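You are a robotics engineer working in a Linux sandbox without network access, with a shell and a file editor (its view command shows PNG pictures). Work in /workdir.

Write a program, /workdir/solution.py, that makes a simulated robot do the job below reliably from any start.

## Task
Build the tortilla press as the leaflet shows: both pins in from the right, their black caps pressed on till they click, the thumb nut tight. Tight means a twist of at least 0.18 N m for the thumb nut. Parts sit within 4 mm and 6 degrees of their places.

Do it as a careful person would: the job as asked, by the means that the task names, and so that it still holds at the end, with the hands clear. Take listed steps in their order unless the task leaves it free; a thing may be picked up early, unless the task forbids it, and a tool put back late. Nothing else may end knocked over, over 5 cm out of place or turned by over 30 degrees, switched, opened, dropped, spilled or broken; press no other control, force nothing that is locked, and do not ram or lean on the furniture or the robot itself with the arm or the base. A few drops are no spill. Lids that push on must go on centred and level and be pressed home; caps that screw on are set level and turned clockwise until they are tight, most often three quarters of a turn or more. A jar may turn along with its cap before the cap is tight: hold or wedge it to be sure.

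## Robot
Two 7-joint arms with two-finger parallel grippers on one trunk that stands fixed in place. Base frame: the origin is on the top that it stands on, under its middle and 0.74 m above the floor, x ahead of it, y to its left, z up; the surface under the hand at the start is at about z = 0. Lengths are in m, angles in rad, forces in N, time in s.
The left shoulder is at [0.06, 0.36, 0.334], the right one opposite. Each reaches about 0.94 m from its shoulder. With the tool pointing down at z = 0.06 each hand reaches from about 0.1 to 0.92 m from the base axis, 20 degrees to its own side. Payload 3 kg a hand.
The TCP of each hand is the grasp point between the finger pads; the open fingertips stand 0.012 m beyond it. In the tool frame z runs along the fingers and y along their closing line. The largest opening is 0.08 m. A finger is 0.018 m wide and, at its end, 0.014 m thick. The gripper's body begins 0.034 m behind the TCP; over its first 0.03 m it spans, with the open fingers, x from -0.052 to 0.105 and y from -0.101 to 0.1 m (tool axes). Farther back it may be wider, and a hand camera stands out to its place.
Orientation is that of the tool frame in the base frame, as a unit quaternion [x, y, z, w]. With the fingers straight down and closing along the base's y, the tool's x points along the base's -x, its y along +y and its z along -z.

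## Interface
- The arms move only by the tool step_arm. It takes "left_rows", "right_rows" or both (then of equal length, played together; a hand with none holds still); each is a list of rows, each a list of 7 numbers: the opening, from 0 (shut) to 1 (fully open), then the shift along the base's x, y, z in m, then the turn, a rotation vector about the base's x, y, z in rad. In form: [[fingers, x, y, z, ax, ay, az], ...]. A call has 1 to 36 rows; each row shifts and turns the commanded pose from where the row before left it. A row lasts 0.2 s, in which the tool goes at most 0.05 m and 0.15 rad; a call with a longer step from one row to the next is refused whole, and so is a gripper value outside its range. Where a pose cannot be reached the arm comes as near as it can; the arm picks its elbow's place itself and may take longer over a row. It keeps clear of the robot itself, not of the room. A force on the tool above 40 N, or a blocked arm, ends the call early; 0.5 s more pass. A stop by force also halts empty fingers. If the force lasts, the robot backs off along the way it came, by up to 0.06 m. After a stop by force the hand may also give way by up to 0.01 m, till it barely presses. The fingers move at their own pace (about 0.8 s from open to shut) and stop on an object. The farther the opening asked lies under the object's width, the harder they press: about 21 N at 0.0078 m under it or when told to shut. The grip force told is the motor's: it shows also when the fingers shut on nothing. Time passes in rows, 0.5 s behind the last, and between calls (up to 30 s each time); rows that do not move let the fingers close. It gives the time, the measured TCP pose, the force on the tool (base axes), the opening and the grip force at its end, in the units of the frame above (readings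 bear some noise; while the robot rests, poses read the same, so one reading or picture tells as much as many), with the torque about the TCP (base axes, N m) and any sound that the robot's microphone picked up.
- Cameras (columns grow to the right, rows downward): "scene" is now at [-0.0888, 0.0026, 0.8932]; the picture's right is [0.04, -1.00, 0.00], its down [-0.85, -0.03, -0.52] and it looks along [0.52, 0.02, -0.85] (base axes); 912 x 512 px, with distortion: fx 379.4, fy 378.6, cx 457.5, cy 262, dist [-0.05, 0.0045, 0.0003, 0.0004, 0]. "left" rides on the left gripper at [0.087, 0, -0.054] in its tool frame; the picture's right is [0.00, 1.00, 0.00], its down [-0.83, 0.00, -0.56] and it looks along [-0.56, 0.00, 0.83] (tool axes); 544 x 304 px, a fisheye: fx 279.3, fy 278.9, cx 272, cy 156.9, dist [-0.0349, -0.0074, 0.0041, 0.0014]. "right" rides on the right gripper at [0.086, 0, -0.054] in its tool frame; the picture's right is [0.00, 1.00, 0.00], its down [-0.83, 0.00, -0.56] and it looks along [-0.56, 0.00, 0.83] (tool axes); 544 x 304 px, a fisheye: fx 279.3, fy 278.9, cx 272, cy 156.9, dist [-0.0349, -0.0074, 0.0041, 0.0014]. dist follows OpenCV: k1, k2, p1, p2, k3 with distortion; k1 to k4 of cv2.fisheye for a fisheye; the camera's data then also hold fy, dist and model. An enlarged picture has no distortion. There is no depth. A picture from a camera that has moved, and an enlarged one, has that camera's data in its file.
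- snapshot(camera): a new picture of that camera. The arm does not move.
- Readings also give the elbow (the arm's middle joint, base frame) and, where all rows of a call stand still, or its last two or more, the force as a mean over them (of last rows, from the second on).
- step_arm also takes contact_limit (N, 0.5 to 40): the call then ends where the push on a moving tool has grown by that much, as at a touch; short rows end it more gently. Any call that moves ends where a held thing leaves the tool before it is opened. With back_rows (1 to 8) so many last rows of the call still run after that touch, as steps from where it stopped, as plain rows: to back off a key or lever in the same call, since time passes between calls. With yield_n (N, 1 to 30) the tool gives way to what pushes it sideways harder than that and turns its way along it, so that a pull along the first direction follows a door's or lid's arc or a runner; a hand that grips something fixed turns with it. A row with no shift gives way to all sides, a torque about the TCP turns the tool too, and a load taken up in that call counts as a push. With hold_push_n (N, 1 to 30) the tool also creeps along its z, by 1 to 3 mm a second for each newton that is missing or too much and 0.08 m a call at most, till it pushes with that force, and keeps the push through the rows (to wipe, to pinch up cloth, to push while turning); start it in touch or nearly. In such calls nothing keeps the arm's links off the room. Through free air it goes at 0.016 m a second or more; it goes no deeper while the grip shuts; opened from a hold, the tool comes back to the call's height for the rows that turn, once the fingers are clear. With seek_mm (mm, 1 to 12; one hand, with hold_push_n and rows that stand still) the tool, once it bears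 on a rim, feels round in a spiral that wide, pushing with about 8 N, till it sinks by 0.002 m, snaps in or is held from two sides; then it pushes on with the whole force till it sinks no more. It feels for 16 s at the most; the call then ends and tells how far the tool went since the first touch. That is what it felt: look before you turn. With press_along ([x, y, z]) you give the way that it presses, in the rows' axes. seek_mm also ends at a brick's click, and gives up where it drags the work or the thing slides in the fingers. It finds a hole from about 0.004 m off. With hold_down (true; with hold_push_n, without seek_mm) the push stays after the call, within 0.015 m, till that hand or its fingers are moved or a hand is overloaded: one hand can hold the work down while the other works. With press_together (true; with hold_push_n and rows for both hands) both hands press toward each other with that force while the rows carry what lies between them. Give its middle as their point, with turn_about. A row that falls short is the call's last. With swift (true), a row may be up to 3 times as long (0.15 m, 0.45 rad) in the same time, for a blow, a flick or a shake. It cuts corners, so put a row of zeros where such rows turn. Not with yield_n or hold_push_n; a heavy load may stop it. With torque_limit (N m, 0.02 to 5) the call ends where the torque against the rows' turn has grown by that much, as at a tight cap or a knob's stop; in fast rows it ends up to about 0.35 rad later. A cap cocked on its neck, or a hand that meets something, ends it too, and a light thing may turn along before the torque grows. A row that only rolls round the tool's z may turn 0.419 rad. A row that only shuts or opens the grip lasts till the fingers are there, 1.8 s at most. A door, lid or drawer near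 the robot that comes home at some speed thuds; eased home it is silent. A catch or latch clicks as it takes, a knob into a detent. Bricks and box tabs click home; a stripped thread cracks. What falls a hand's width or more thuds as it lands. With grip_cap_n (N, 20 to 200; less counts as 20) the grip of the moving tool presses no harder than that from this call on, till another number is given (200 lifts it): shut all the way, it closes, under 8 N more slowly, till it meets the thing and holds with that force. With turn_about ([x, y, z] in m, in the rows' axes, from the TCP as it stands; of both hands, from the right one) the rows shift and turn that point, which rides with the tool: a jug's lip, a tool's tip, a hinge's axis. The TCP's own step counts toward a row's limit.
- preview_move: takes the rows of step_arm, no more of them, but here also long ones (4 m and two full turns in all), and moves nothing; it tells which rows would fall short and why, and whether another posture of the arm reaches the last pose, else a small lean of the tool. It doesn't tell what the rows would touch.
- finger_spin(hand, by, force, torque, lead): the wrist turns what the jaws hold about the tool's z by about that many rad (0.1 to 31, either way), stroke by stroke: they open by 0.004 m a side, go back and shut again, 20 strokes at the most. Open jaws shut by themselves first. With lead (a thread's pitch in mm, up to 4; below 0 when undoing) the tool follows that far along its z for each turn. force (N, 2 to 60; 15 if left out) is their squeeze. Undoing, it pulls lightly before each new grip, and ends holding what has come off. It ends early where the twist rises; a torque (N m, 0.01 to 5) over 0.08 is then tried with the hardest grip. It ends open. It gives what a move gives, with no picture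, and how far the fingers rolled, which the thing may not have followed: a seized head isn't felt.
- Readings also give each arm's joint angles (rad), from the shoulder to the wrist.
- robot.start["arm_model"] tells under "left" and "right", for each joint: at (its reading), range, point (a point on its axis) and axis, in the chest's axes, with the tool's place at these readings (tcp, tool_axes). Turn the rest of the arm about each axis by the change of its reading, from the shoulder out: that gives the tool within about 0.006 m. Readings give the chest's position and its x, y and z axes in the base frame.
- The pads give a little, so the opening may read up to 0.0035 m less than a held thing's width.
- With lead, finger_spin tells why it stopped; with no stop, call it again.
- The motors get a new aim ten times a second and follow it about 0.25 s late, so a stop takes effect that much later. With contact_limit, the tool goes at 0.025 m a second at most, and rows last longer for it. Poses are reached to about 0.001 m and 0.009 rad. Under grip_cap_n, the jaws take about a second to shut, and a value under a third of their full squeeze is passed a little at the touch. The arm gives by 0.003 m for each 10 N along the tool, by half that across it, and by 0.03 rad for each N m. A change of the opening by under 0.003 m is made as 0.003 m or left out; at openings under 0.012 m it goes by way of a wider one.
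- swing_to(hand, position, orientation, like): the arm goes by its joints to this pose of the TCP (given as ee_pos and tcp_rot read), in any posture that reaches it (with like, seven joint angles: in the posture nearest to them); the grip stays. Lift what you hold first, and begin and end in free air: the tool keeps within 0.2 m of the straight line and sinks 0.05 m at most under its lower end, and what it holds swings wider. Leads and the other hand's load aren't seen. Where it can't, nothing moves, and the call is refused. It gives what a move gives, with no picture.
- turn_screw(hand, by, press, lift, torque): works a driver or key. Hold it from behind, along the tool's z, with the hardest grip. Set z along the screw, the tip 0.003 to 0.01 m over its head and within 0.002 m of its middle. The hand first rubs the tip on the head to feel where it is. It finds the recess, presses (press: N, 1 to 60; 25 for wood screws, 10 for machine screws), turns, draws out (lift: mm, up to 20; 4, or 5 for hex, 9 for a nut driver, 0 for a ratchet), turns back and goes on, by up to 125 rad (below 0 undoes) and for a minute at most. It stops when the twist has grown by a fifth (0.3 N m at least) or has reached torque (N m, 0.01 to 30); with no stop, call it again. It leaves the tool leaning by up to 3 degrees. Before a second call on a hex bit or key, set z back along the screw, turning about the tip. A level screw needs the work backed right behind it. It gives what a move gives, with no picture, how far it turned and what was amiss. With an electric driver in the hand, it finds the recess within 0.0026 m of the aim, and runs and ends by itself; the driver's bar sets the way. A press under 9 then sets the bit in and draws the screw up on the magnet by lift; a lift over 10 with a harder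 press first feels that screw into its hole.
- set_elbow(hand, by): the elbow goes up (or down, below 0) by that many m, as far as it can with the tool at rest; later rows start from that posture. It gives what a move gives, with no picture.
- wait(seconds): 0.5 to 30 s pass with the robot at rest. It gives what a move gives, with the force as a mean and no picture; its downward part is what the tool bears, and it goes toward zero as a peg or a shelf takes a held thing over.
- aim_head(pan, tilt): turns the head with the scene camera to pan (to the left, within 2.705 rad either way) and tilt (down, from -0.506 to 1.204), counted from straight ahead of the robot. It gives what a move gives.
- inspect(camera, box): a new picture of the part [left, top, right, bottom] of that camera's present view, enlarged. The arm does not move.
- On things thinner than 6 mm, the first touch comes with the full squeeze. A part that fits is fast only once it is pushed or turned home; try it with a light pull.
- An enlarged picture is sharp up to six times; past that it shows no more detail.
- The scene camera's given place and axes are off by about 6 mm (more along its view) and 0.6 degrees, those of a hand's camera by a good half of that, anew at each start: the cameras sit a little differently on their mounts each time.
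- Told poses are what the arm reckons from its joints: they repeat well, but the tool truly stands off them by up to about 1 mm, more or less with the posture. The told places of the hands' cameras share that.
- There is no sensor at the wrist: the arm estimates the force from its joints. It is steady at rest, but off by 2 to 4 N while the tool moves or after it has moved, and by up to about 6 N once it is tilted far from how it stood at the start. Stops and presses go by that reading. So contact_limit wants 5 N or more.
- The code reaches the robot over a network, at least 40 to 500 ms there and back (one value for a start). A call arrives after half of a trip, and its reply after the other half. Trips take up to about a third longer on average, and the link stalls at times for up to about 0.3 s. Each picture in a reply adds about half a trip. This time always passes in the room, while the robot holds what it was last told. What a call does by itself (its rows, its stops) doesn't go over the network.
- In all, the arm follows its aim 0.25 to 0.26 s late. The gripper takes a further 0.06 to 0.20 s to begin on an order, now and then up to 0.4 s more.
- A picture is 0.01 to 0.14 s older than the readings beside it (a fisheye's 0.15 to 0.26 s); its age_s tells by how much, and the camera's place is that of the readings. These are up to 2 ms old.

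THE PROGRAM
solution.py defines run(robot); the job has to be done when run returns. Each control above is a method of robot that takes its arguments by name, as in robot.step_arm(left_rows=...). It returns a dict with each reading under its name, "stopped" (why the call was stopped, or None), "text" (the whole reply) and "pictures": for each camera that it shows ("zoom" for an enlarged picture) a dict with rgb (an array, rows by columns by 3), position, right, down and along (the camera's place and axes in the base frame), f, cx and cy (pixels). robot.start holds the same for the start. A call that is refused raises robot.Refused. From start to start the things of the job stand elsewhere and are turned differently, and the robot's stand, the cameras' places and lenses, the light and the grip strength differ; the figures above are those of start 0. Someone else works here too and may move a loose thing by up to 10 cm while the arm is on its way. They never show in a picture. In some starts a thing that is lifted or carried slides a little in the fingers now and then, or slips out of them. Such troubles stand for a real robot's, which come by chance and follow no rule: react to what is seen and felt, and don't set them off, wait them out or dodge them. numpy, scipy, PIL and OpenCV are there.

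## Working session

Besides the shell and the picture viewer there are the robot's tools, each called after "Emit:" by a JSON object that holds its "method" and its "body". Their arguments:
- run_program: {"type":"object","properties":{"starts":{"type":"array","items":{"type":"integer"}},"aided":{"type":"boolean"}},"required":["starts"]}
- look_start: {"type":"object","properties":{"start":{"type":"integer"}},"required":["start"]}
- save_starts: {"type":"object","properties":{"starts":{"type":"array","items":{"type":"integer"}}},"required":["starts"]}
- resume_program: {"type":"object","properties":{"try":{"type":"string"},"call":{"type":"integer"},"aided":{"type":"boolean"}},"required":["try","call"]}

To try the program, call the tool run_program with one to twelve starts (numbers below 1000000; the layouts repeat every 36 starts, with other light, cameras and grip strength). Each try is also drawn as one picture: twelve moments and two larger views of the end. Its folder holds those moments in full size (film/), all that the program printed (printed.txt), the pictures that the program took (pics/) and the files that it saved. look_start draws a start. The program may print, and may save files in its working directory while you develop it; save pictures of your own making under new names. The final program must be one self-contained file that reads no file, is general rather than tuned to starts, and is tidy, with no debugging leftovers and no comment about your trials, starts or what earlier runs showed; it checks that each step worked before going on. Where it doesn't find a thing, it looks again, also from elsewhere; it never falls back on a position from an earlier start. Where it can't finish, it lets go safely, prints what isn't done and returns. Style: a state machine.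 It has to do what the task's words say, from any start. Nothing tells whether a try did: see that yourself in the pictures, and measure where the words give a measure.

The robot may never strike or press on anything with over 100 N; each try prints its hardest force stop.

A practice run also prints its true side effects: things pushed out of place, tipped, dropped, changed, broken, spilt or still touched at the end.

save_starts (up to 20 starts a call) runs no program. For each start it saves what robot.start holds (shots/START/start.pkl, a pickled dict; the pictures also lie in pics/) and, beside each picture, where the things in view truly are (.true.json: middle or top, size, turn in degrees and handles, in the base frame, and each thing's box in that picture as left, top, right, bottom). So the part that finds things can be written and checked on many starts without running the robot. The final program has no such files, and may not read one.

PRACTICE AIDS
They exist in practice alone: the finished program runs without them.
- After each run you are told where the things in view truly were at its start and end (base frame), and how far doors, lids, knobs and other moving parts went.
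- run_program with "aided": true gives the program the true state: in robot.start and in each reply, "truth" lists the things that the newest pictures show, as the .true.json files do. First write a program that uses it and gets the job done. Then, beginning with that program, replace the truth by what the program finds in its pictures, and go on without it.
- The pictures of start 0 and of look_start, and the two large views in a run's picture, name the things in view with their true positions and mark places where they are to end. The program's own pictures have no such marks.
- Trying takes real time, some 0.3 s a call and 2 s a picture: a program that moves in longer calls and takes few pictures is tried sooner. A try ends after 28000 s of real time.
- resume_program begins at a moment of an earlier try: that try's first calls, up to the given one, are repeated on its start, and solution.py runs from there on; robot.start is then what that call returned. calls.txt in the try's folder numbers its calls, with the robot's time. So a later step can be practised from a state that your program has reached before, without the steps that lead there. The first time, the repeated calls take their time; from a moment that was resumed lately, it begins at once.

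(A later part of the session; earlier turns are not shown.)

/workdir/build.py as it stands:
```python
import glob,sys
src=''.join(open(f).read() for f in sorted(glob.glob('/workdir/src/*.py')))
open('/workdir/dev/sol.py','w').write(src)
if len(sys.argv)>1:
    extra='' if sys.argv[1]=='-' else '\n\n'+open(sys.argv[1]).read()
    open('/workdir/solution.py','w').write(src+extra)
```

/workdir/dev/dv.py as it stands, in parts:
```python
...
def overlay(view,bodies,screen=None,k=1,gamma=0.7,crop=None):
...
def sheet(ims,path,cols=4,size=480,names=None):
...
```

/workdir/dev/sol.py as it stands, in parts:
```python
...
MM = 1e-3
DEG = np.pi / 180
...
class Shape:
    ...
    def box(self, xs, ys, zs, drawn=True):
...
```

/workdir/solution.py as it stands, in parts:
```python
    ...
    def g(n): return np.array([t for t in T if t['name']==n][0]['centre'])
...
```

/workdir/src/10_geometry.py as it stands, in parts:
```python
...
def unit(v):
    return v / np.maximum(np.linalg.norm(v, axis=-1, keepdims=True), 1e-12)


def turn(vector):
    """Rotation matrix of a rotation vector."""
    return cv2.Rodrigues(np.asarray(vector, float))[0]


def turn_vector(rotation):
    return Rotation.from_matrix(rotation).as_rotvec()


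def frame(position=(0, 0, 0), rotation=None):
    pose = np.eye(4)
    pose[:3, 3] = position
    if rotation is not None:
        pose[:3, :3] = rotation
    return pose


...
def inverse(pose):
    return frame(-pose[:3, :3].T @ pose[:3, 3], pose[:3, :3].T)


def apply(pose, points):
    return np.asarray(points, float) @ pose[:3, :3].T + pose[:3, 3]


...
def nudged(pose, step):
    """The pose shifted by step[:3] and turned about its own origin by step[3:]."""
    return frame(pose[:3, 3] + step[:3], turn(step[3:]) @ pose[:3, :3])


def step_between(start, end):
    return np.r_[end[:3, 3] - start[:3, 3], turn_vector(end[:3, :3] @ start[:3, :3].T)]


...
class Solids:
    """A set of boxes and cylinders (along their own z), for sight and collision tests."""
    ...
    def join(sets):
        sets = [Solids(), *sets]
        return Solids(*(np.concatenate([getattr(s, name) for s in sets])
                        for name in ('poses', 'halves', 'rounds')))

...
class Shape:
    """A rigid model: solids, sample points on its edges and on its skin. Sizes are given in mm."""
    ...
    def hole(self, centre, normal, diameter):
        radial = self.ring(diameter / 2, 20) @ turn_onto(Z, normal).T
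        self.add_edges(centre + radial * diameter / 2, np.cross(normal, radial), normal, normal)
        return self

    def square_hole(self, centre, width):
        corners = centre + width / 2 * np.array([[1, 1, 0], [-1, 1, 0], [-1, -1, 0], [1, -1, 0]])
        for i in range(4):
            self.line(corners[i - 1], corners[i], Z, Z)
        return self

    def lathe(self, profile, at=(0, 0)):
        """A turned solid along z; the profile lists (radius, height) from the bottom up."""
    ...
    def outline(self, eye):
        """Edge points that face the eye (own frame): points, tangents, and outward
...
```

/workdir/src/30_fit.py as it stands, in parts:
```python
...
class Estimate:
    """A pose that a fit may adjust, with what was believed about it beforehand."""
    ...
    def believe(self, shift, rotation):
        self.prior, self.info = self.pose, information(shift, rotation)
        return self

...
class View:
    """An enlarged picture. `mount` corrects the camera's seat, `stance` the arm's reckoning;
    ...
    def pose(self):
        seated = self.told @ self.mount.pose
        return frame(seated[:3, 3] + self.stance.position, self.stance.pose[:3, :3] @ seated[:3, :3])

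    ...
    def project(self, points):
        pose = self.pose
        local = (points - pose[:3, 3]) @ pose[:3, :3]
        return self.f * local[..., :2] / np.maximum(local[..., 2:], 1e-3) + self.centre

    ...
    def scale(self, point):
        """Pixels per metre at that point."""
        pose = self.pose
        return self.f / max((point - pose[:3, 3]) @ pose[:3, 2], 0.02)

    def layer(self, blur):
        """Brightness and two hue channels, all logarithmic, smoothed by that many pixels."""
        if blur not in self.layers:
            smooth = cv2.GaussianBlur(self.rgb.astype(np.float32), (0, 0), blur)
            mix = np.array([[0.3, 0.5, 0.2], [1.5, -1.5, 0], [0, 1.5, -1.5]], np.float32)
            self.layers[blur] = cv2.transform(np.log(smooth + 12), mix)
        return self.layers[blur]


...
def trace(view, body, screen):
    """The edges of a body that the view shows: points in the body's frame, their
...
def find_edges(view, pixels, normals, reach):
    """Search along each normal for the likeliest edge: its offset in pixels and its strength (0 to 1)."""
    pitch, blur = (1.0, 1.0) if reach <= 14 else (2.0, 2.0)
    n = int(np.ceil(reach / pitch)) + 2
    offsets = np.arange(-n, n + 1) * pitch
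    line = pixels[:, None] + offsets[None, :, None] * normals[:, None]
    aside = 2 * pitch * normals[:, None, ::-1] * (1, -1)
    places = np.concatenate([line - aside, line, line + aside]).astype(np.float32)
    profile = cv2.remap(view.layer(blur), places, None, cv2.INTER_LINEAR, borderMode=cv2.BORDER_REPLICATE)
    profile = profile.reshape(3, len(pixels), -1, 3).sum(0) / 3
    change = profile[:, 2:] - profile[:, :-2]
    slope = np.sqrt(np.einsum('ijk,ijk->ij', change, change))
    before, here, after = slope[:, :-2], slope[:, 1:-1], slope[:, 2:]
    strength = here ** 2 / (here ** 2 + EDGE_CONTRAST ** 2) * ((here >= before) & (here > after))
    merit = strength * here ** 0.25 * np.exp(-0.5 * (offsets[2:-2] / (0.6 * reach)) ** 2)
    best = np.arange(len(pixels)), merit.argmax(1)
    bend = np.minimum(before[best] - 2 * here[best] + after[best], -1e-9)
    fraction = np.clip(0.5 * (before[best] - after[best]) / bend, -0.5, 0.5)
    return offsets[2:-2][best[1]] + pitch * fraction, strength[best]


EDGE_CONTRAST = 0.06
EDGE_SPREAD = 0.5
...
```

View /workdir/v/a.png

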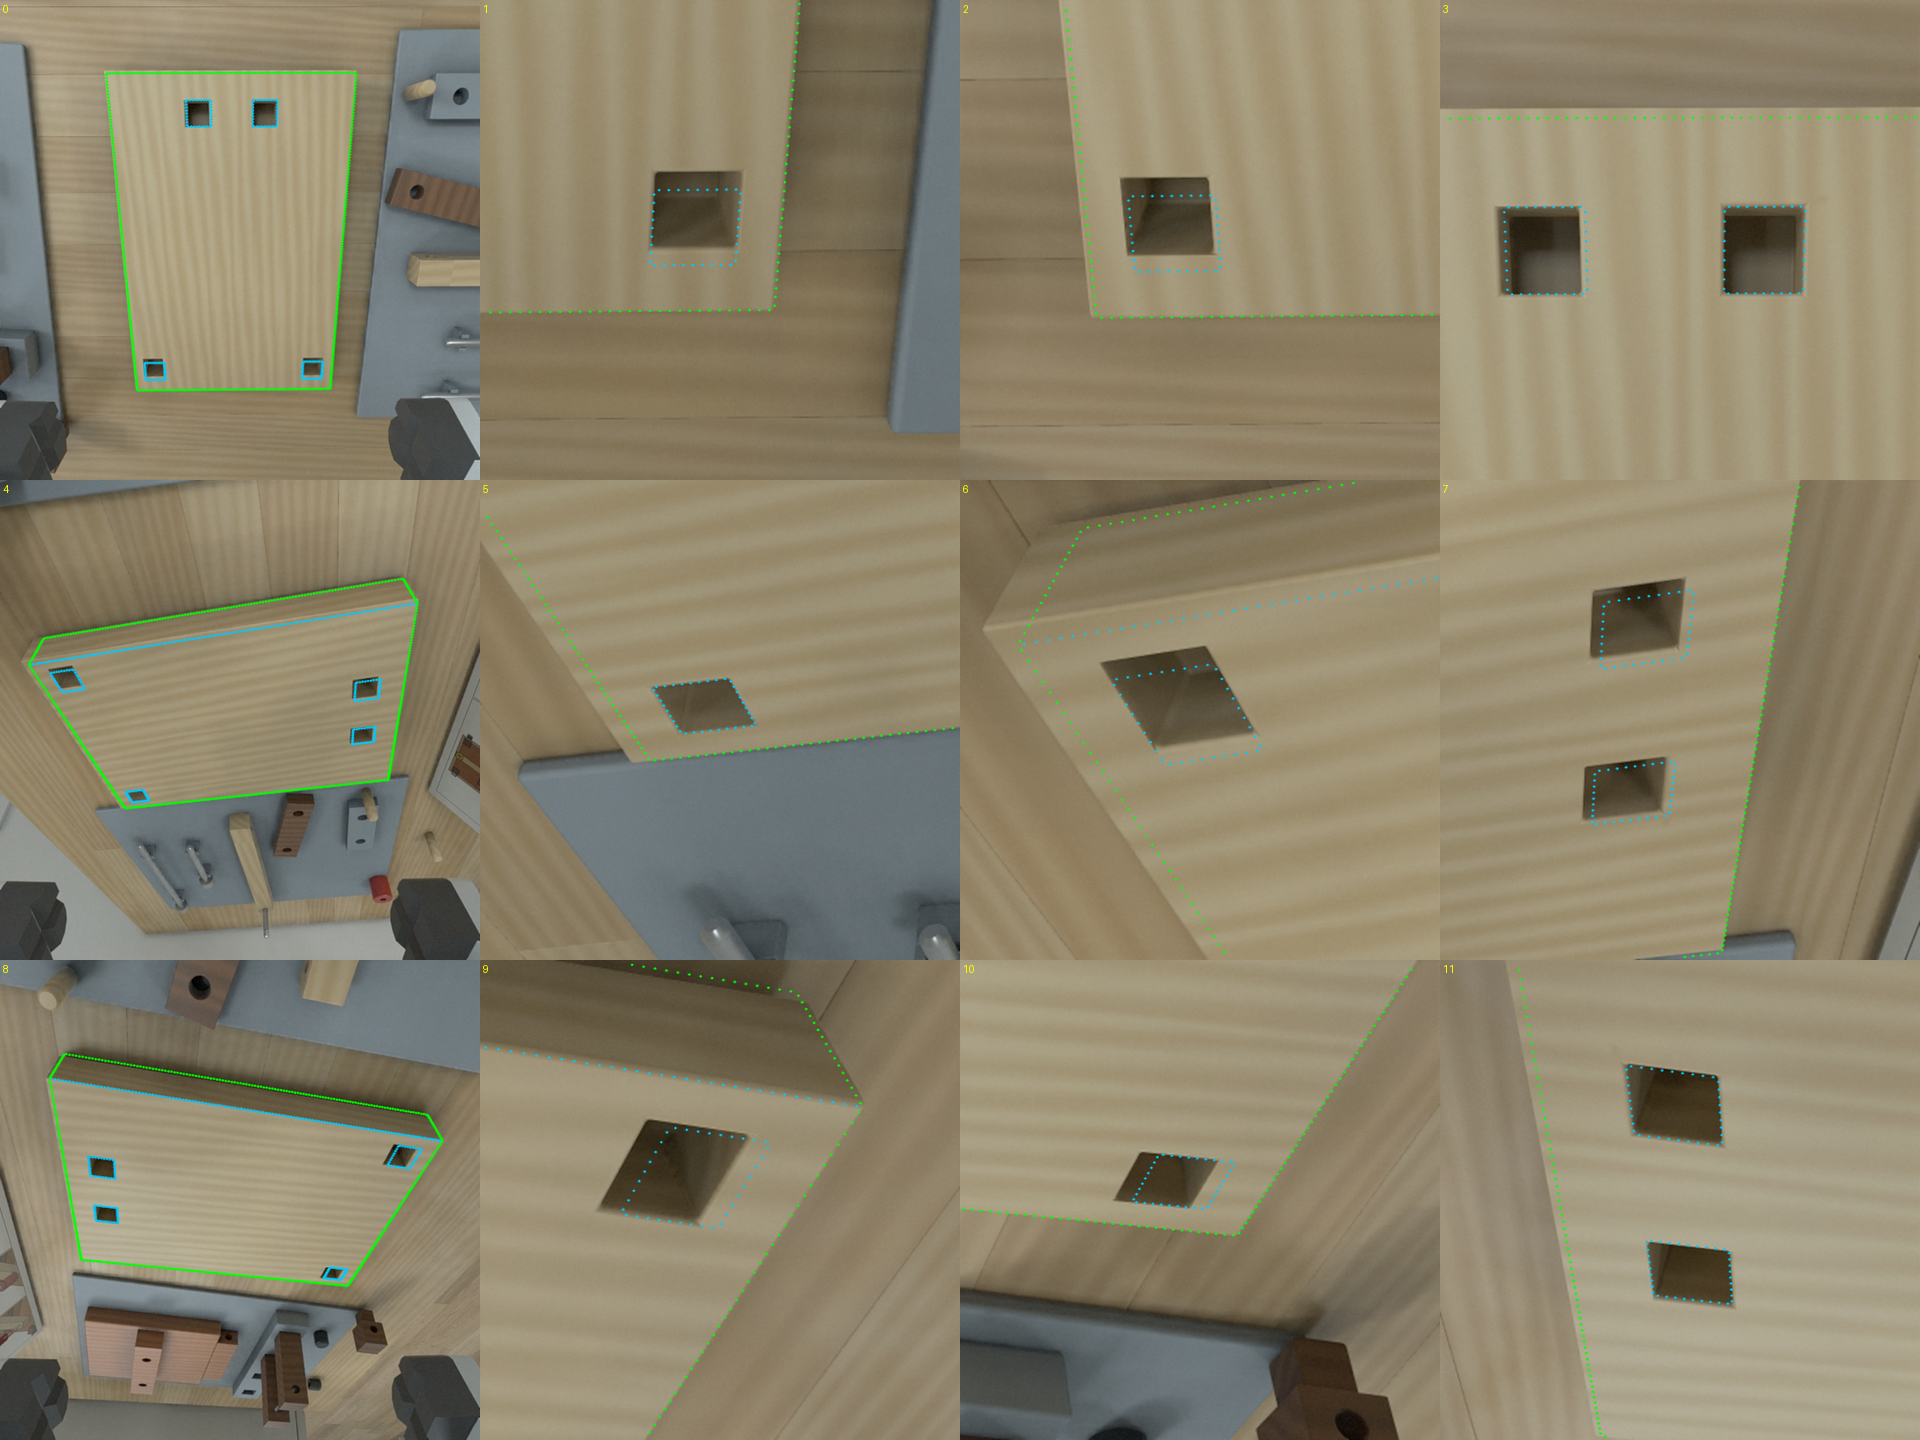

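```bash
cd /workdir/dev; cat > meas.py <<'E'
from dv import *
def load(run):
    L=pickle.load(open(f'/workdir/runs/{run}/log.pkl','rb')); m=Estimate(None,None,4*MM,0.5*DEG); st={}; V={}
    for l in L:
        key=tuple(np.round(l['pic']['position'],3))
        s=st.setdefault(key,Estimate(None,None,0.5*MM,0.03*DEG))
        V[l['name']]=View(l['pic'],m,s,Solids())
    return V,m,list(st.values())
def dims(make,d,bodies,views,free,fixed=(),reach=(8,8,6,6,4,4,3,2,1.5,1,1,.6,.5,.5),screen=None):
    keys=[k for k in d if k not in fixed]; nk=len(keys); est=bodies+free; n=nk+6*len(est); d0=dict(d)
    for r in reach:
        shape=make(d); shapes=[make({**d,k:d[k]+1e-3}) for k in keys]
        H=np.zeros((n,n)); g=np.zeros(n); H[:nk,:nk]=np.eye(nk)*0.2; res=[]
        for i,e in enumerate(est):
            s=slice(nk+6*i,nk+6*i+6); H[s,s]+=e.info*1e-6; g[s]+=e.info@step_between(e.pose,e.prior)*1e-3
        for b in bodies: b.shape=shape
        for b in bodies:
          for v in views:
            t=trace(v,b,Solids.join([screen or Solids()]+[o.solids for o in bodies if o is not b]))
            if len(t.points)<5: continue
            eye=apply(inverse(b.pose),v.eye); all0=shape.outline(eye)[0]
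            idx=np.argmin(np.linalg.norm(all0[None]-t.points[:,None],axis=2),axis=1)
            P=apply(b.pose,t.points); px=v.project(P); span=np.clip(r*MM*v.scale(P.mean(0)),2.5,70)
            off,s=find_edges(v,px,t.normals,span); w=s/(1+(off/(0.6*span))**2)**2/max(1,span*0.1)**2
            res+=list(np.abs(off[s>.5]))
            J=np.zeros((len(P),n))
            for j,sh in enumerate(shapes):
                a=sh.outline(eye)[0]
                if len(a)==len(all0): J[:,j]=((v.project(apply(b.pose,a[idx]))-px)*t.normals).sum(1)/1e-3
            for i,e in enumerate(est):
                if e not in (b,v.mount,v.stance): continue
                for j in range(6):
                    q=np.zeros(6); q[j]=1e-6; keep=e.pose; e.pose=nudged(keep,q)
                    J[:,nk+6*i+j]=((v.project(apply(b.pose,t.points))-px)*t.normals).sum(1)/1e-3; e.pose=keep
            H+=J.T@(J*w[:,None]); g+=J.T@(w*off)
        x=np.linalg.solve(H,g); sd=np.sqrt(np.diag(np.linalg.inv(H)))
        for j,k in enumerate(keys): d[k]+=x[j]
        for i,e in enumerate(est): e.pose=nudged(e.pose,x[nk+6*i:nk+6*i+6]*1e-3)
    print(' '.join(f'{k}={d[k]:.2f}({sd[j]:.2f})' for j,k in enumerate(keys)),'res px',np.median(res))
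    for b in bodies: b.shape=make(d); print('  pose',b.position*1000,turn_vector(b.pose[:3,:3])/DEG)
    return d
def base(d):
    s=Shape(2).box((-d['L'],d['L']),(-d['W'],d['W']),(0,32))
    for y in(-1,1):
        s.square_hole(np.array([d['xs'],y*d['ys'],32]),d['ws']); s.square_hole(np.array([d['xt'],y*d['yt'],32]),d['wt'])
    return s
def plate(d):
    s=Shape(2).box((d['x0'],d['x1']),(-d['W'],d['W']),(0,d['h'])).box((d['x1'],90),(-d['w'],d['w']),(0,d['h2'])).box((d['r0'],d['r1']),(-d['rw'],d['rw']),(d['h'],d['H']))
    for y in(-1,1):
        s.hole(np.array([d['dx'],y*d['dy'],d['H']]),Z,d['dd']); s.hole(np.array([d['hx'],y*d['w'],d['hz']]),Y*y,d['hd'])
    return s
def tall(d):
    s=Shape(1.5).box((-d['a'],d['a']),(-d['b'],d['b']),(0,d['H']))
    for y in(-1,1): s.hole(np.array([0,y*d['b'],d['hz']]),Y*y,d['hd'])
    return s
def at(x,y,z,yaw=0): return frame(np.array([x,y,z])*MM,turn(Z*yaw*DEG))
if __name__=='__main__':
    V,m,st=load('007_start5')
    vs=[v for n,v in V.items() if 'base' in n]
    b=Estimate(frame([0.48,0.024,0]),None,0.5*MM,0.1*DEG)
    dims(base,dict(L=125,W=85,xs=103,ys=68,ws=17,xt=-98,yt=23,wt=17),[b],vs,[m]+st[-3:],fixed=('L','W'))
    print(m.position*1000,turn_vector(m.pose[:3,:3])/DEG,[s.position*1000 for s in st[-3:]])
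    ims=[overlay(v,[b]) for v in vs[:8:2]]
    m.believe(0.5*MM,0.05*DEG)
    vs=[v for n,v in V.items() if 'plate' in n]
    b=Estimate(at(430,-259,6,-3),None,0.5*MM,0.3*DEG)
    dims(plate,dict(x0=-90,x1=65,W=75,h=20,h2=20,w=54,r0=-29,r1=-1,rw=70,H=42,dx=-15,dy=38,dd=10.4,hx=79,hz=10,hd=9),[b],vs,[m]+st[:4])
    ims+=[overlay(vs[i],[b]) for i in(0,3,10,13)]
    vs=[v for n,v in V.items() if 'tall' in n]
    bs=[Estimate(at(573,-238,26,-3),None,0.5*MM,0.5*DEG),Estimate(at(576,-178,26,-3),None,0.5*MM,0.5*DEG)]
    dims(tall,dict(a=13,b=11,H=82,hz=68,hd=9),bs,vs,[m]+st[4:8])
    ims+=[overlay(vs[i],bs) for i in(0,2,4,6)]
    sheet(ims,'/workdir/v/a.png',size=420)
E
time python3 meas.py
```

```text
xs=102.20(0.02) ys=68.12(0.02) ws=16.80(0.03) xt=-98.05(0.02) yt=23.59(0.02) wt=16.93(0.03) res px 0.27036646008491516
  pose [480.598  23.818  -0.486] [ 0.045 -0.024 -0.072]
[1.444 4.149 4.34 ] [0.208 0.607 0.305] [array([0.019, 0.031, 0.483]), array([0.17 , 0.528, 0.342]), array([0.542, 0.109, 1.074])]
x0=-90.15(0.29) x1=63.49(0.05) W=74.91(0.12) h=18.16(0.06) h2=18.53(0.06) w=55.10(0.09) r0=-31.03(0.20) r1=-1.22(0.15) rw=70.08(0.12) H=40.58(0.08) dx=-16.17(0.18) dy=38.13(0.07) dd=10.30(0.04) hx=77.92(0.05) hz=9.38(0.07) hd=8.72(0.07) res px 0.3253484517335892
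  pose [ 430.695 -259.492    6.571] [ 0.014 -0.124 -3.377]
a=12.89(0.02) b=10.89(0.02) H=81.80(0.15) hz=67.45(0.13) hd=8.69(0.06) res px 0.2591639757156372
  pose [ 573.121 -238.509   25.922] [ 0.153 -0.068 -3.326]
  pose [ 576.673 -178.477   25.975] [ 0.143 -0.083 -3.121]
real	0m13.716s
user	0m20.019s
sys	0m1.165s
```

View /workdir/v/a.png

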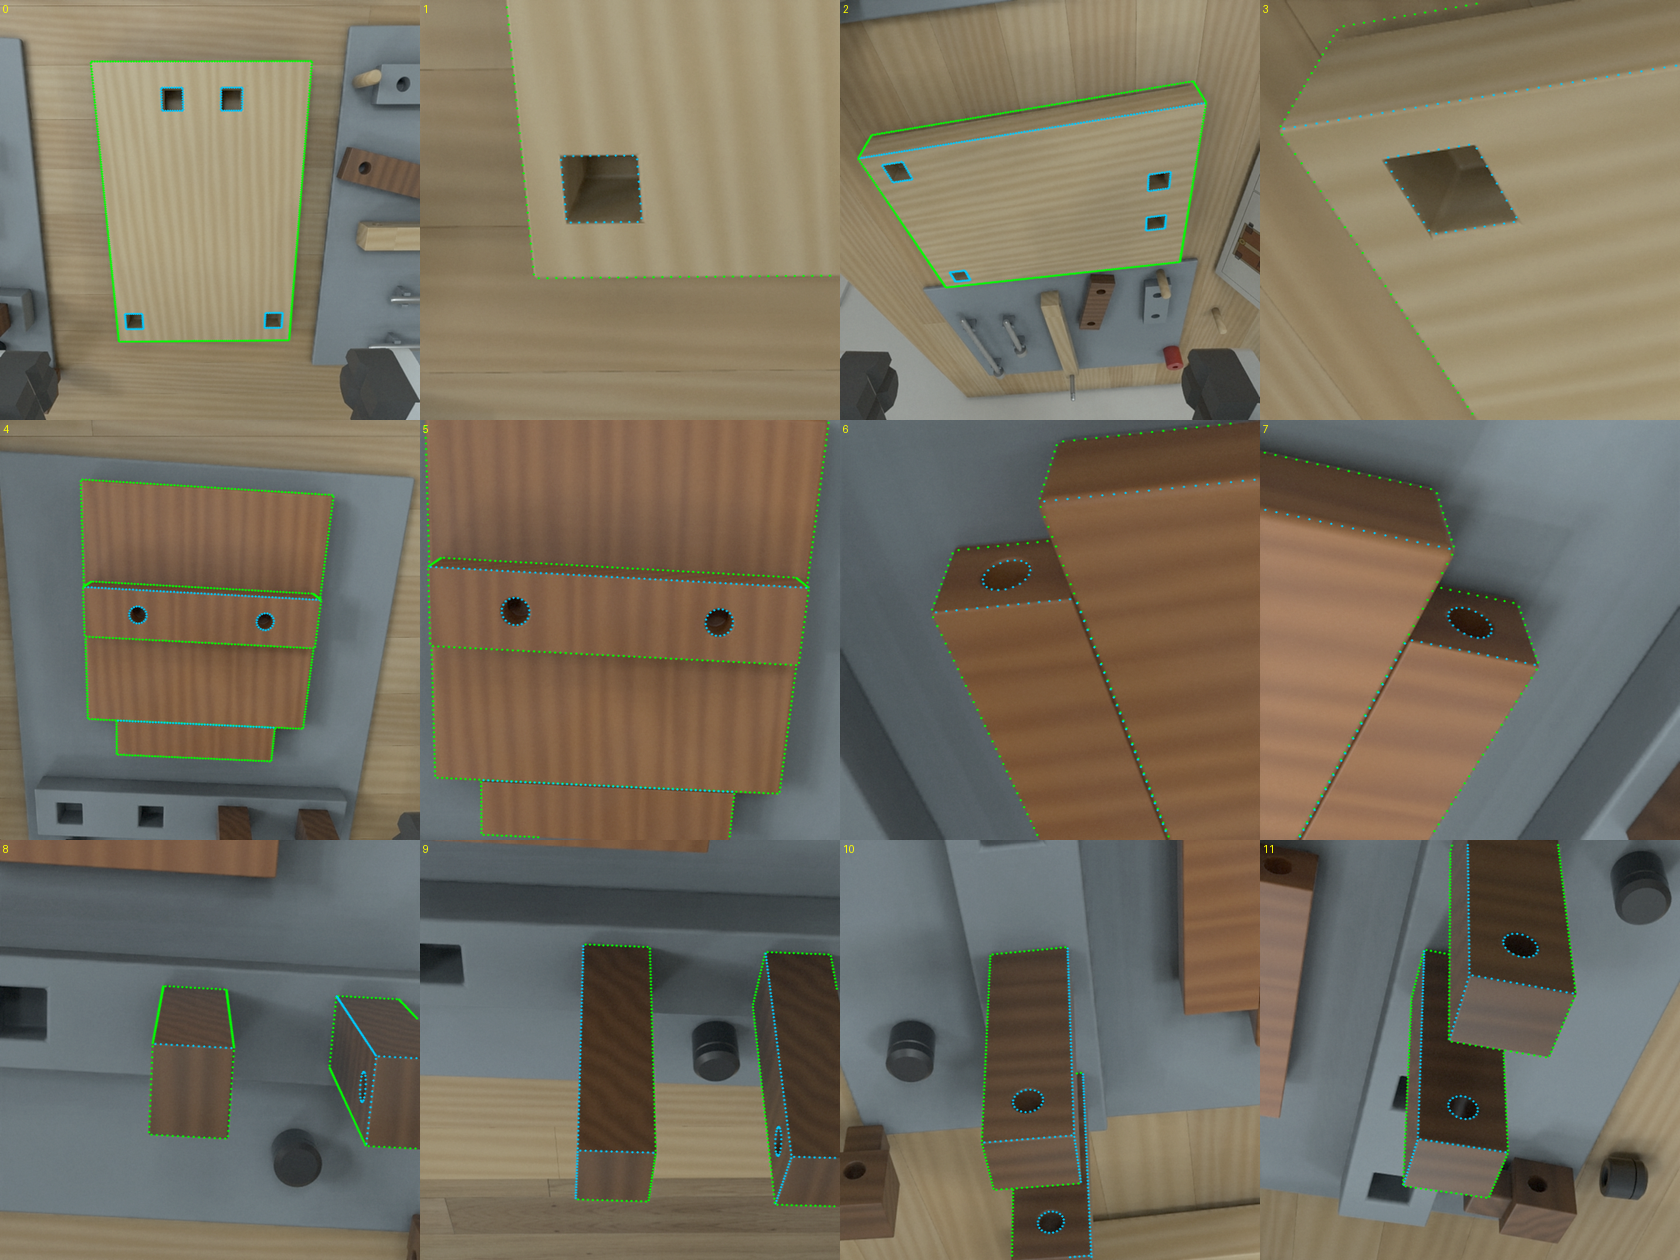

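```bash
cd /workdir; python3 - <<'E'
s=open('src/30_fit.py').read()
s=s.replace('''        """Brightness and two hue channels, all logarithmic, smoothed by that many pixels."""
        if blur not in self.layers:
            smooth = cv2.GaussianBlur(self.rgb.astype(np.float32), (0, 0), blur)
            mix = np.array([[0.3, 0.5, 0.2], [1.5, -1.5, 0], [0, 1.5, -1.5]], np.float32)
            self.layers[blur] = cv2.transform(np.log(smooth + 12), mix)
''','''        """The picture, smoothed by that many pixels and lifted off black."""
        if blur not in self.layers:
            self.layers[blur] = cv2.GaussianBlur(self.rgb.astype(np.float32), (0, 0), blur) + 12
''')
s=s.replace('''    change = profile[:, 2:] - profile[:, :-2]
''','''    level = cv2.blur(profile, (9, 1), borderType=cv2.BORDER_REPLICATE) if n > 8 else profile.mean(1)[:, None]
    change = (profile[:, 2:] - profile[:, :-2]) / profile.mean(1)[:, None] @ TONES
''')
s=s.replace('''    level = cv2.blur(profile, (9, 1), borderType=cv2.BORDER_REPLICATE) if n > 8 else profile.mean(1)[:, None]
''','')
s=s.replace('EDGE_CONTRAST = 0.06','TONES = np.array([[0.3, 0.5, 0.2], [1.5, -1.5, 0], [0, 1.5, -1.5]], np.float32).T\nEDGE_CONTRAST = 0.06')
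open('src/30_fit.py','w').write(s)
E
python3 build.py; cd dev; export OMP_NUM_THREADS=1 OPENBLAS_NUM_THREADS=1; cat > meas2.py <<'E'
from meas import *
def short(d):
    s=Shape(1).box((-d['a'],d['a']),(-d['b'],d['b']),(0,d['H'])).box((-d['t'],d['t']),(-d['t2'],d['t2']),(-d['T'],0))
    for y in(-1,1): s.hole(np.array([0,y*d['b'],d['hz']]),Y*y,d['hd'])
    return s
def cap(d):
    return Shape(1).lathe([(d['r']-d['c0'],0),(d['r'],d['c0']),(d['r'],d['H']-d['c1']),(d['r1'],d['H'])]).hole(np.zeros(3),-Z,d['hd'])
def pin(L):
  def f(d):
    return Shape(1.5).lathe([(d['r0'],d['L']*-1),(d['r'],-d['L']+d['c']),(d['r'],0),(d['R'],0),(d['R'],d['h'])])
  return f
def lever(d):
    s=Shape(2).box((d['x0'],d['x1']),(-d['w'],d['w']),(0,d['h'])).lathe([(d['r'],d['h']),(d['r'],d['H']-d['c']),(d['r']-d['c'],d['H'])],(d['sx'],0))
    for y in(-1,1): s.hole(np.array([0,y*d['w'],d['hz']]),Y*y,d['hd'])
    return s
def block(d):
    s=Shape(1.5).box((-d['a'],d['a']),(-d['b'],d['b']),(0,d['h']))
    for y in(-1,1): s.hole(np.array([0,y*d['y'],d['h']]),Z,d['hd'])
    return s
def grip(d):
    return Shape(1).lathe([(d['r']-d['c'],0),(d['r'],d['c']),(d['r'],d['H']-d['c']),(d['r']-d['c'],d['H'])]).hole(Z*d['H'],Z,d['hd'])
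def nut(d):
    return Shape(1).lathe([(d['r'],0),(d['r'],d['H'])]).hole(Z*d['H'],Z,d['hd'])
def dowel(d):
    return Shape(1).lathe([(d['r1'],0),(d['r'],d['c']),(d['r'],d['H']-d['c']),(d['r1'],d['H'])])
if __name__=='__main__':
    ims=[]
    V,m,st=load('006_start1')
    bs=[Estimate(at(650,-350,22,29-90),None,1*MM,1*DEG),Estimate(at(496,-138,22,-46-90),None,1*MM,1*DEG)]
    vs=list(V.values())
    R=(6,6,4,4,3,3,2,1.5,1,1,.6,.4,.3)
    dims(short,dict(a=13,b=12,H=30,t=8,t2=8,T=16,hz=10,hd=8.8),bs,vs[:6],[m]+st,reach=R); ims+=[overlay(vs[i],bs) for i in(1,5)]
    print(m.position*1000,turn_vector(m.pose[:3,:3])/DEG)
    m.believe(.5*MM,.1*DEG)
    bs=[Estimate(at(632,-304,6),None,1*MM,1*DEG),Estimate(frame([.668,-.235,.009],turn(Y*90*DEG)),None,2*MM,(5*DEG,5*DEG,5*DEG))]
    dims(cap,dict(r=9,c0=.8,c1=2,r1=7,H=18,hd=10),bs,vs[6:],[m]+st,reach=R[2:]); ims+=[overlay(vs[i],bs) for i in(7,9)]
    V,m,st=load('007_start4')
    g=lambda k:[v for n,v in V.items() if k in n]
    b=Estimate(at(435-6,197,6,-58-90),None,1*MM,1*DEG)
    dims(block,dict(a=14,b=55,h=14,y=38,hd=11),[b],g('block'),[m]+st,reach=(8,8)+R); ims+=[overlay(v,[b]) for v in g('block')[1:2]]
    print(m.position*1000,turn_vector(m.pose[:3,:3])/DEG); m.believe(1*MM,.2*DEG)
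    b=Estimate(at(500,290-116.5+13,6,90),None,1*MM,1*DEG)
    dims(lever,dict(x0=-13,x1=220,w=11,h=22,r=4,H=63,c=1,sx=210,hz=11,hd=8.8),[b],g('lever'),[m]+st,reach=R); ims+=[overlay(g('lever')[i],[b]) for i in(4,5,7)]
    for L,x,y in((174,620,288),(84,565,256)):
        b=Estimate(frame(np.array([x,y+(L+12)/2-12,22])*MM,turn(X*-90*DEG)),None,1*MM,1*DEG)
        dims(pin(L),dict(r0=1.5,L=L,r=4,c=4,R=9,h=12),[b],g('lpin'),[m]+st,reach=R[3:]); ims+=[overlay(g('lpin')[i],[b]) for i in((2,5) if L>100 else (3,))]
    b=Estimate(at(440,278,6),None,1*MM,1*DEG); dims(grip,dict(r=13,c=1,H=30,hd=9),[b],g('grip'),[m]+st,reach=R[3:]); ims+=[overlay(g('grip')[1],[b])]
    b=Estimate(frame([.369,.429,.004],turn(X*-18*DEG)),None,1*MM,3*DEG); dims(nut,dict(r=13.8,H=12,hd=8.4),[b],g('nut'),[m]+st,reach=R[2:]); ims+=[overlay(g('nut')[1],[b])]
    b=Estimate(at(339,279,6),None,1*MM,1*DEG); dims(dowel,dict(r=5,r1=4,c=1.5,H=36),[b],g('dowel'),[m]+st,reach=R[4:]); ims+=[overlay(g('dowel')[2],[b])]
    sheet(ims,'/workdir/v/a.png',cols=5,size=380)
E
time python3 meas2.py; python3 meas.py | grep -v pose; python3 meas2.py >/dev/null
```

```text
a=13.12(0.22) b=12.07(0.21) H=28.28(0.48) t=7.66(0.13) t2=7.77(0.13) T=17.85(0.31) hz=10.41(0.18) hd=9.04(0.16) res px 0.4205785393714905
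  pose [ 649.533 -349.585   23.342] [  0.405   0.221 -61.303]
  pose [ 495.617 -138.478   22.909] [   0.313    0.511 -136.052]
[-2.443 -2.222 -0.241] [-0.538  0.399 -0.407]
r=8.95(0.03) c0=0.03(0.02) c1=0.20(0.03) r1=9.13(0.03) H=17.80(0.06) hd=10.58(2.24) res px 0.5468275994062424
  pose [ 631.796 -303.528    4.095] [ 0.195 -0.153 -0.   ]
  pose [ 666.869 -234.369    9.015] [ 2.022 89.848 -2.005]
a=14.53(0.08) b=57.16(0.30) h=14.09(0.11) y=39.57(0.21) hd=11.54(0.09) res px 0.15759193152189255
  pose [429.944 196.423   7.023] [   0.816    0.769 -146.884]
[  4.084   0.429 -10.189] [-0.207  0.259 -0.54 ]
x0=-17.36(0.16) x1=222.84(0.69) w=11.30(0.04) h=22.85(0.08) r=4.15(0.02) H=66.18(0.23) c=1.09(0.04) sx=208.20(0.65) hz=5.09(0.13) hd=12.30(0.17) res px 0.34060153365135193
  pose [500.721 187.178   6.265] [-0.026  0.042 90.178]
r0=1.14(0.09) L=179.90(0.62) r=3.42(0.01) c=4.76(0.15) R=8.98(0.04) h=11.64(0.06) res px 0.6620094627141953
  pose [619.701 371.22   20.417] [-90.394   0.041  -0.041]
r0=0.60(0.07) L=85.85(0.33) r=2.76(0.02) c=7.84(0.18) R=8.25(0.05) h=11.60(0.07) res px 0.8025220483541489
  pose [563.304 291.176  21.85 ] [-88.985  -0.738   0.739]
r=13.60(0.06) c=0.01(0.01) H=30.25(0.15) hd=9.71(0.06) res px 0.4899956285953522
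  pose [440.21  277.6     8.039] [ 1.421 -0.074  0.001]
r=14.43(0.07) H=12.73(0.07) hd=9.08(0.06) res px 0.5277868509292603
  pose [369.564 428.021   4.012] [-17.819  -0.53    0.084]
r=5.28(0.03) r1=5.01(0.05) c=1.35(0.17) H=36.78(0.33) res px 1.0306576918810606
  pose [339.503 278.857   5.773] [ 0.164 -0.217 -0.   ]
xs=102.25(0.03) ys=68.11(0.02) ws=17.06(0.03) xt=-98.07(0.02) yt=23.60(0.03) wt=17.21(0.03) res px 0.21423206478357315
[1.304 3.629 4.125] [0.116 0.639 0.245] [array([-0.021,  0.071,  0.518]), array([0.078, 0.427, 0.491]), array([0.536, 0.312, 1.094])]
x0=-90.46(0.07) x1=63.29(0.02) W=74.92(0.02) h=18.96(0.05) h2=19.03(0.05) w=55.25(2.24) r0=-31.28(0.05) r1=-1.48(0.04) rw=70.16(0.03) H=41.27(0.05) dx=-16.43(0.05) dy=38.21(0.03) dd=10.72(0.04) hx=77.85(0.05) hz=9.79(0.07) hd=8.85(0.07) res px 0.3002506196498871
a=12.96(0.02) b=10.96(0.02) H=81.87(0.15) hz=67.60(0.13) hd=8.89(0.06) res px 0.23700252175331116
real	0m9.750s
user	0m8.842s
sys	0m0.826s
```

View /workdir/v/a.png

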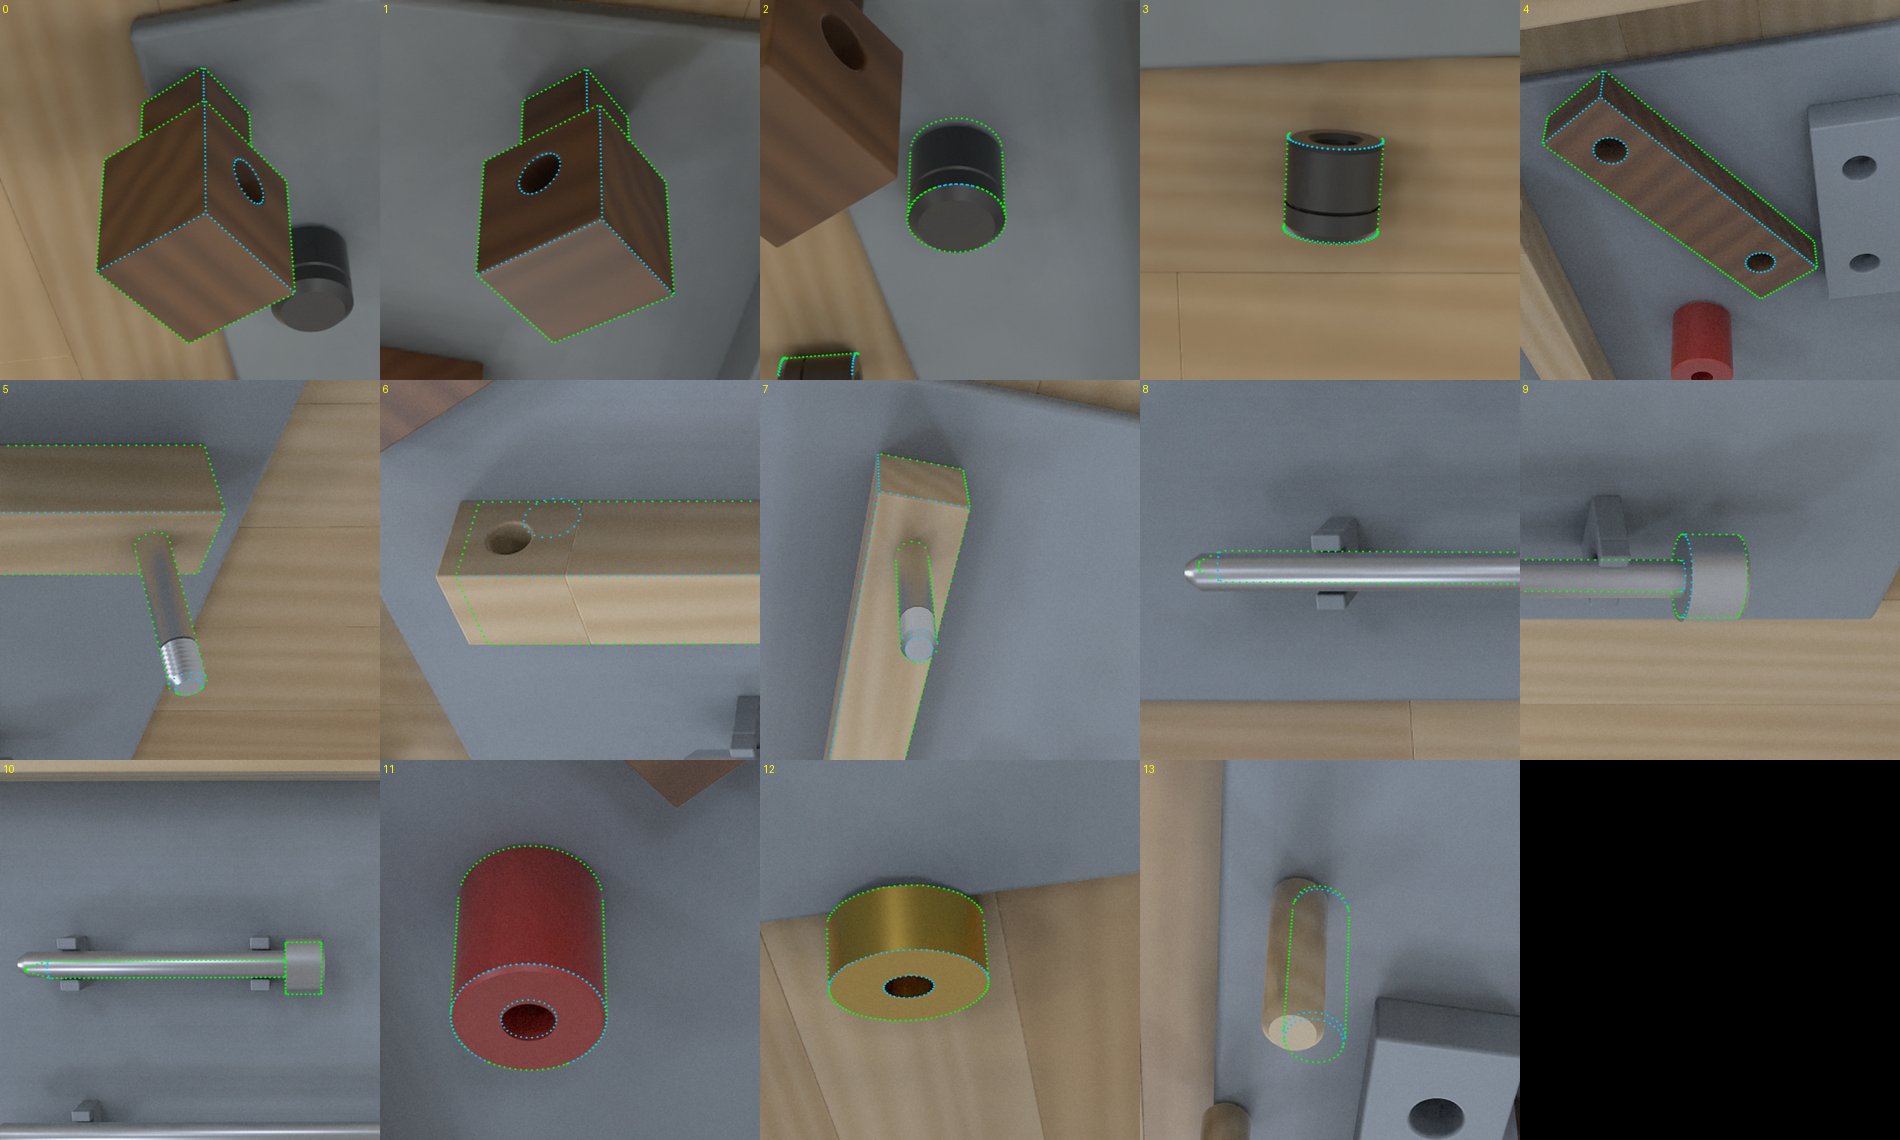

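```bash
cd /workdir/dev; cat > t1.py <<'E'
from dv import *
def fk(m,q):
    T=np.eye(4)
    for a,p,d in zip(m['axis'],m['point'],np.array(q)-m['at']):
        R=turn(unit(np.array(a))*d); T=T@frame(p-R@p,R)
    return frame([0,0,.334])@T@frame(m['tcp'],np.array(m['tool_axes']).T)
for run,s in(('007_start2',2),('007_start4',4),('007_start5',5)):
    S=pickle.load(open(f'/workdir/shots/{s}/start.pkl','rb')); last=None
    for l in pickle.load(open(f'/workdir/runs/{run}/log.pkl','rb')):
        st=l['st']; h=l['cam']
        if st[h+'_ee_pos']==last: continue
        last=st[h+'_ee_pos']
        T=fk(S['arm_model'][h],st[h+'_joint angles'])
        if s==2 or st['stopped'] or l['name'][:2] in('03','08'): print(l['name'],h,st[h+'_ee_pos'],st[h+'_tcp_rot'],st[h+'_joint angles'],(T[:3,3]-st[h+'_ee_pos'])*1000,st['stopped'],st[h+'_elbow'])
for s in range(6):
    S=pickle.load(open(f'/workdir/shots/{s}/start.pkl','rb'))
    for h in('left','right'):
        c=S['pictures'][h]; T=frame(S[h+'_ee_pos'],Rotation.from_quat(S[h+'_tcp_rot']).as_matrix())
        m=S['arm_model'][h]
        print(s,h,apply(inverse(T),c['position'])*1000,T[:3,:3].T@c['along'],c['f'],c['cx'],c['cy'],c['rgb'].shape,S['pictures']['scene']['rgb'].shape, m['point'][0],m['axis'][0])
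E
python3 t1.py
```

```text
00_h0 left [0.4963, 0.3231, 0.3745] [0.223, 0.962, -0.038, 0.152] [0.382, -0.545, -0.314, 2.564, -0.063, 0.808, -0.33] [-0.301  0.527  0.021] None [-0.0199, 0.42, 0.6449]
03_h135 left [0.4963, 0.3231, 0.3744] [0.223, 0.962, -0.038, 0.152] [0.382, -0.545, -0.314, 2.564, -0.063, 0.808, -0.33] [-0.301  0.527  0.121] None [-0.0199, 0.42, 0.6449]
05_h-45 left [0.4963, 0.3231, 0.3745] [0.223, 0.962, -0.038, 0.152] [0.382, -0.545, -0.314, 2.564, -0.063, 0.808, -0.33] [-0.301  0.527  0.021] None [-0.0199, 0.42, 0.6449]
08_front1 left [0.4963, 0.3231, 0.3744] [0.223, 0.962, -0.038, 0.152] [0.382, -0.545, -0.314, 2.564, -0.063, 0.808, -0.33] [-0.301  0.527  0.121] None [-0.0199, 0.42, 0.6449]
08_own1_-1 right [0.4998, -0.15, 0.3305] [-0.54, 0.541, 0.455, 0.456] [-0.056, -0.075, 0.099, 2.473, 1.492, 1.421, -2.388] [-0.403 -0.007 -0.657] None [0.1179, -0.3549, 0.6552]
09_front0.3 left [0.4963, 0.3231, 0.3745] [0.223, 0.962, -0.038, 0.152] [0.382, -0.545, -0.314, 2.564, -0.063, 0.808, -0.33] [-0.301  0.527  0.021] None [-0.0199, 0.42, 0.6449]
09_own0.3_-1 right [0.4998, -0.15, 0.3305] [-0.54, 0.542, 0.455, 0.456] [-0.056, -0.075, 0.099, 2.473, 1.492, 1.421, -2.388] [-0.403 -0.007 -0.657] None [0.1179, -0.3549, 0.6552]
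10_front0 left [0.4963, 0.3231, 0.3745] [0.223, 0.962, -0.038, 0.152] [0.382, -0.545, -0.314, 2.564, -0.063, 0.808, -0.33] [-0.301  0.527  0.021] None [-0.0199, 0.42, 0.6449]
10_own0_-1 right [0.4998, -0.15, 0.3305] [-0.54, 0.542, 0.455, 0.456] [-0.056, -0.075, 0.099, 2.473, 1.492, 1.421, -2.388] [-0.403 -0.007 -0.657] None [0.1179, -0.3549, 0.6552]
03_lpin0 left [0.6001, 0.4003, 0.205] [0.637, 0.76, -0.083, 0.102] [-0.035, 0.155, -0.098, 2.232, 0.401, 0.78, -1.817] [0.255 0.66  0.507] None [0.1899, 0.373, 0.6331]
08_block0 left [0.4087, 0.0844, 0.1954] [-0.636, 0.76, 0.085, 0.101] [-0.789, -0.436, 1.538, 2.459, 0.278, 0.862, 1.911] [ 0.428 -0.057 -0.02 ] None [0.0256, 0.2089, 0.6221]
09_block0 left [0.452, 0.3019, 0.2886] [0.311, 0.943, 0.004, 0.117] [0.436, -0.546, -0.321, 2.775, -0.215, 0.667, -0.342] [ 0.124  0.43  -0.193] stopped (left hand): the arm was blocked (forearm on something outside); the commanded pose is now the measured one [-0.0173, 0.4251, 0.6449]
16_dowel0 left [0.3569, 0.3209, 0.1757] [0.604, 0.776, -0.066, 0.172] [1.065, -0.143, -1.29, 2.644, -2.653, -0.468, 1.159] [0.303 0.175 0.131] stopped (left hand): the arm was blocked; the commanded pose is now the measured one [0.118, 0.4179, 0.6497]
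03_plate0 right [0.4072, -0.1325, 0.2238] [0.637, 0.759, -0.086, 0.1] [-0.792, -1.084, 1.403, 2.484, 0.869, 1.225, 1.365] [0.136 0.436 0.467] None [-0.0741, -0.108, 0.494]
08_base0 right [0.467, 0.0243, 0.2664] [0.001, 0.992, -0.002, -0.129] [-0.147, 0.333, 0.925, 1.939, -0.093, 1.189, 0.82] [ 0.417 -0.291  0.29 ] None [0.218, -0.3169, 0.6162]
0 left [ 87.198  -1.274 -53.2  ] [-0.56   0.001  0.828] 279.3 272.0 156.9 (304, 544, 3) (512, 912, 3) [0.06, 0.36, 0.0] [0.0, 0.0, -1.0]
0 right [ 86.602   0.727 -52.8  ] [-0.56   0.001  0.828] 279.3 272.0 156.9 (304, 544, 3) (512, 912, 3) [0.06, -0.36, 0.0] [0.0, 0.0, 1.0]
1 left [ 85.6  -0.7 -52.6] [-0.563  0.001  0.826] 279.3 272.0 156.9 (304, 544, 3) (512, 912, 3) [0.06, 0.36, 0.0] [0.0, 0.0, -1.0]
1 right [ 87.2   0.  -52.7] [-0.562  0.001  0.827] 279.3 272.0 156.9 (304, 544, 3) (512, 912, 3) [0.06, -0.36, 0.0] [0.0, 0.0, 1.0]
2 left [ 85.7   0.5 -53. ] [-0.563  0.001  0.827] 279.3 272.0 156.9 (304, 544, 3) (512, 912, 3) [0.06, 0.36, 0.0] [0.0, 0.0, -1.0]
2 right [ 86.8  -0.4 -52.9] [-0.563  0.001  0.826] 279.3 272.0 156.9 (304, 544, 3) (512, 912, 3) [0.06, -0.36, 0.0] [0.0, 0.0, 1.0]
3 left [ 87.2  -1.  -53. ] [-0.561  0.001  0.828] 279.3 272.0 156.9 (304, 544, 3) (512, 912, 3) [0.06, 0.36, 0.0] [0.0, 0.0, -1.0]
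3 right [ 87.206   0.294 -52.826] [-0.563  0.001  0.827] 279.3 272.0 156.9 (304, 544, 3) (512, 912, 3) [0.06, -0.36, 0.0] [0.0, 0.0, 1.0]
4 left [ 86.2  -1.1 -53.1] [-0.561  0.     0.828] 279.3 272.0 156.9 (304, 544, 3) (512, 912, 3) [0.06, 0.36, 0.0] [0.0, 0.0, -1.0]
4 right [ 86.905   0.3   -52.626] [-0.562 -0.001  0.827] 279.3 272.0 156.9 (304, 544, 3) (512, 912, 3) [0.06, -0.36, 0.0] [0.0, 0.0, 1.0]
5 left [ 86.   -0.2 -53.5] [-0.562  0.     0.827] 279.3 272.0 156.9 (304, 544, 3) (512, 912, 3) [0.06, 0.36, 0.0] [0.0, 0.0, -1.0]
5 right [ 87.   -0.1 -53.1] [-0.563  0.     0.826] 279.3 272.0 156.9 (304, 544, 3) (512, 912, 3) [0.06, -0.36, 0.0] [0.0, 0.0, 1.0]
```

```bash
cd /workdir/dev; cat > t2.py <<'E'
from dv import *
def projs(c,P):
    d=P-c['position']; x,y,z=d@c['right'],d@c['down'],d@c['along']
    a,b=x/z,y/z; r2=a*a+b*b; k=c['dist']; s=1+k[0]*r2+k[1]*r2*r2
    return c['cx']+c['f']*a*s-.5, c['cy']+c['fy']*b*s-.5
ims=[]
for s in (0,1,3,13,25,30):
    c=pickle.load(open(f'/workdir/shots/{s}/start.pkl','rb'))['pictures']['scene']
    xs=np.arange(1.0,-.1,-.002); ys=np.arange(.8,-.8,-.002)
    P=np.stack([*np.meshgrid(xs,ys,indexing='ij'),np.zeros((len(xs),len(ys)))],-1)
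    u,v=projs(c,P); im=cv2.remap(c['rgb'],u.astype('f'),v.astype('f'),cv2.INTER_CUBIC)
    im=(255*(im/255.)**.7).astype(np.uint8)
    for y in np.arange(-.7,.71,.1): im[::6,int(round((.8-y)/.002))]=(255,0,0) if abs(abs(y)-.5)<.01 else (255,255,0)
    for x in np.arange(0,.91,.1): im[int(round((1-x)/.002)),::6]=(255,0,0) if abs(x-.5)<.01 else (255,255,0)
    ims.append(im)
sheet(ims,'/workdir/v/a.png',cols=3,size=660)
E
python3 t2.py
```

```text
(no output)
```

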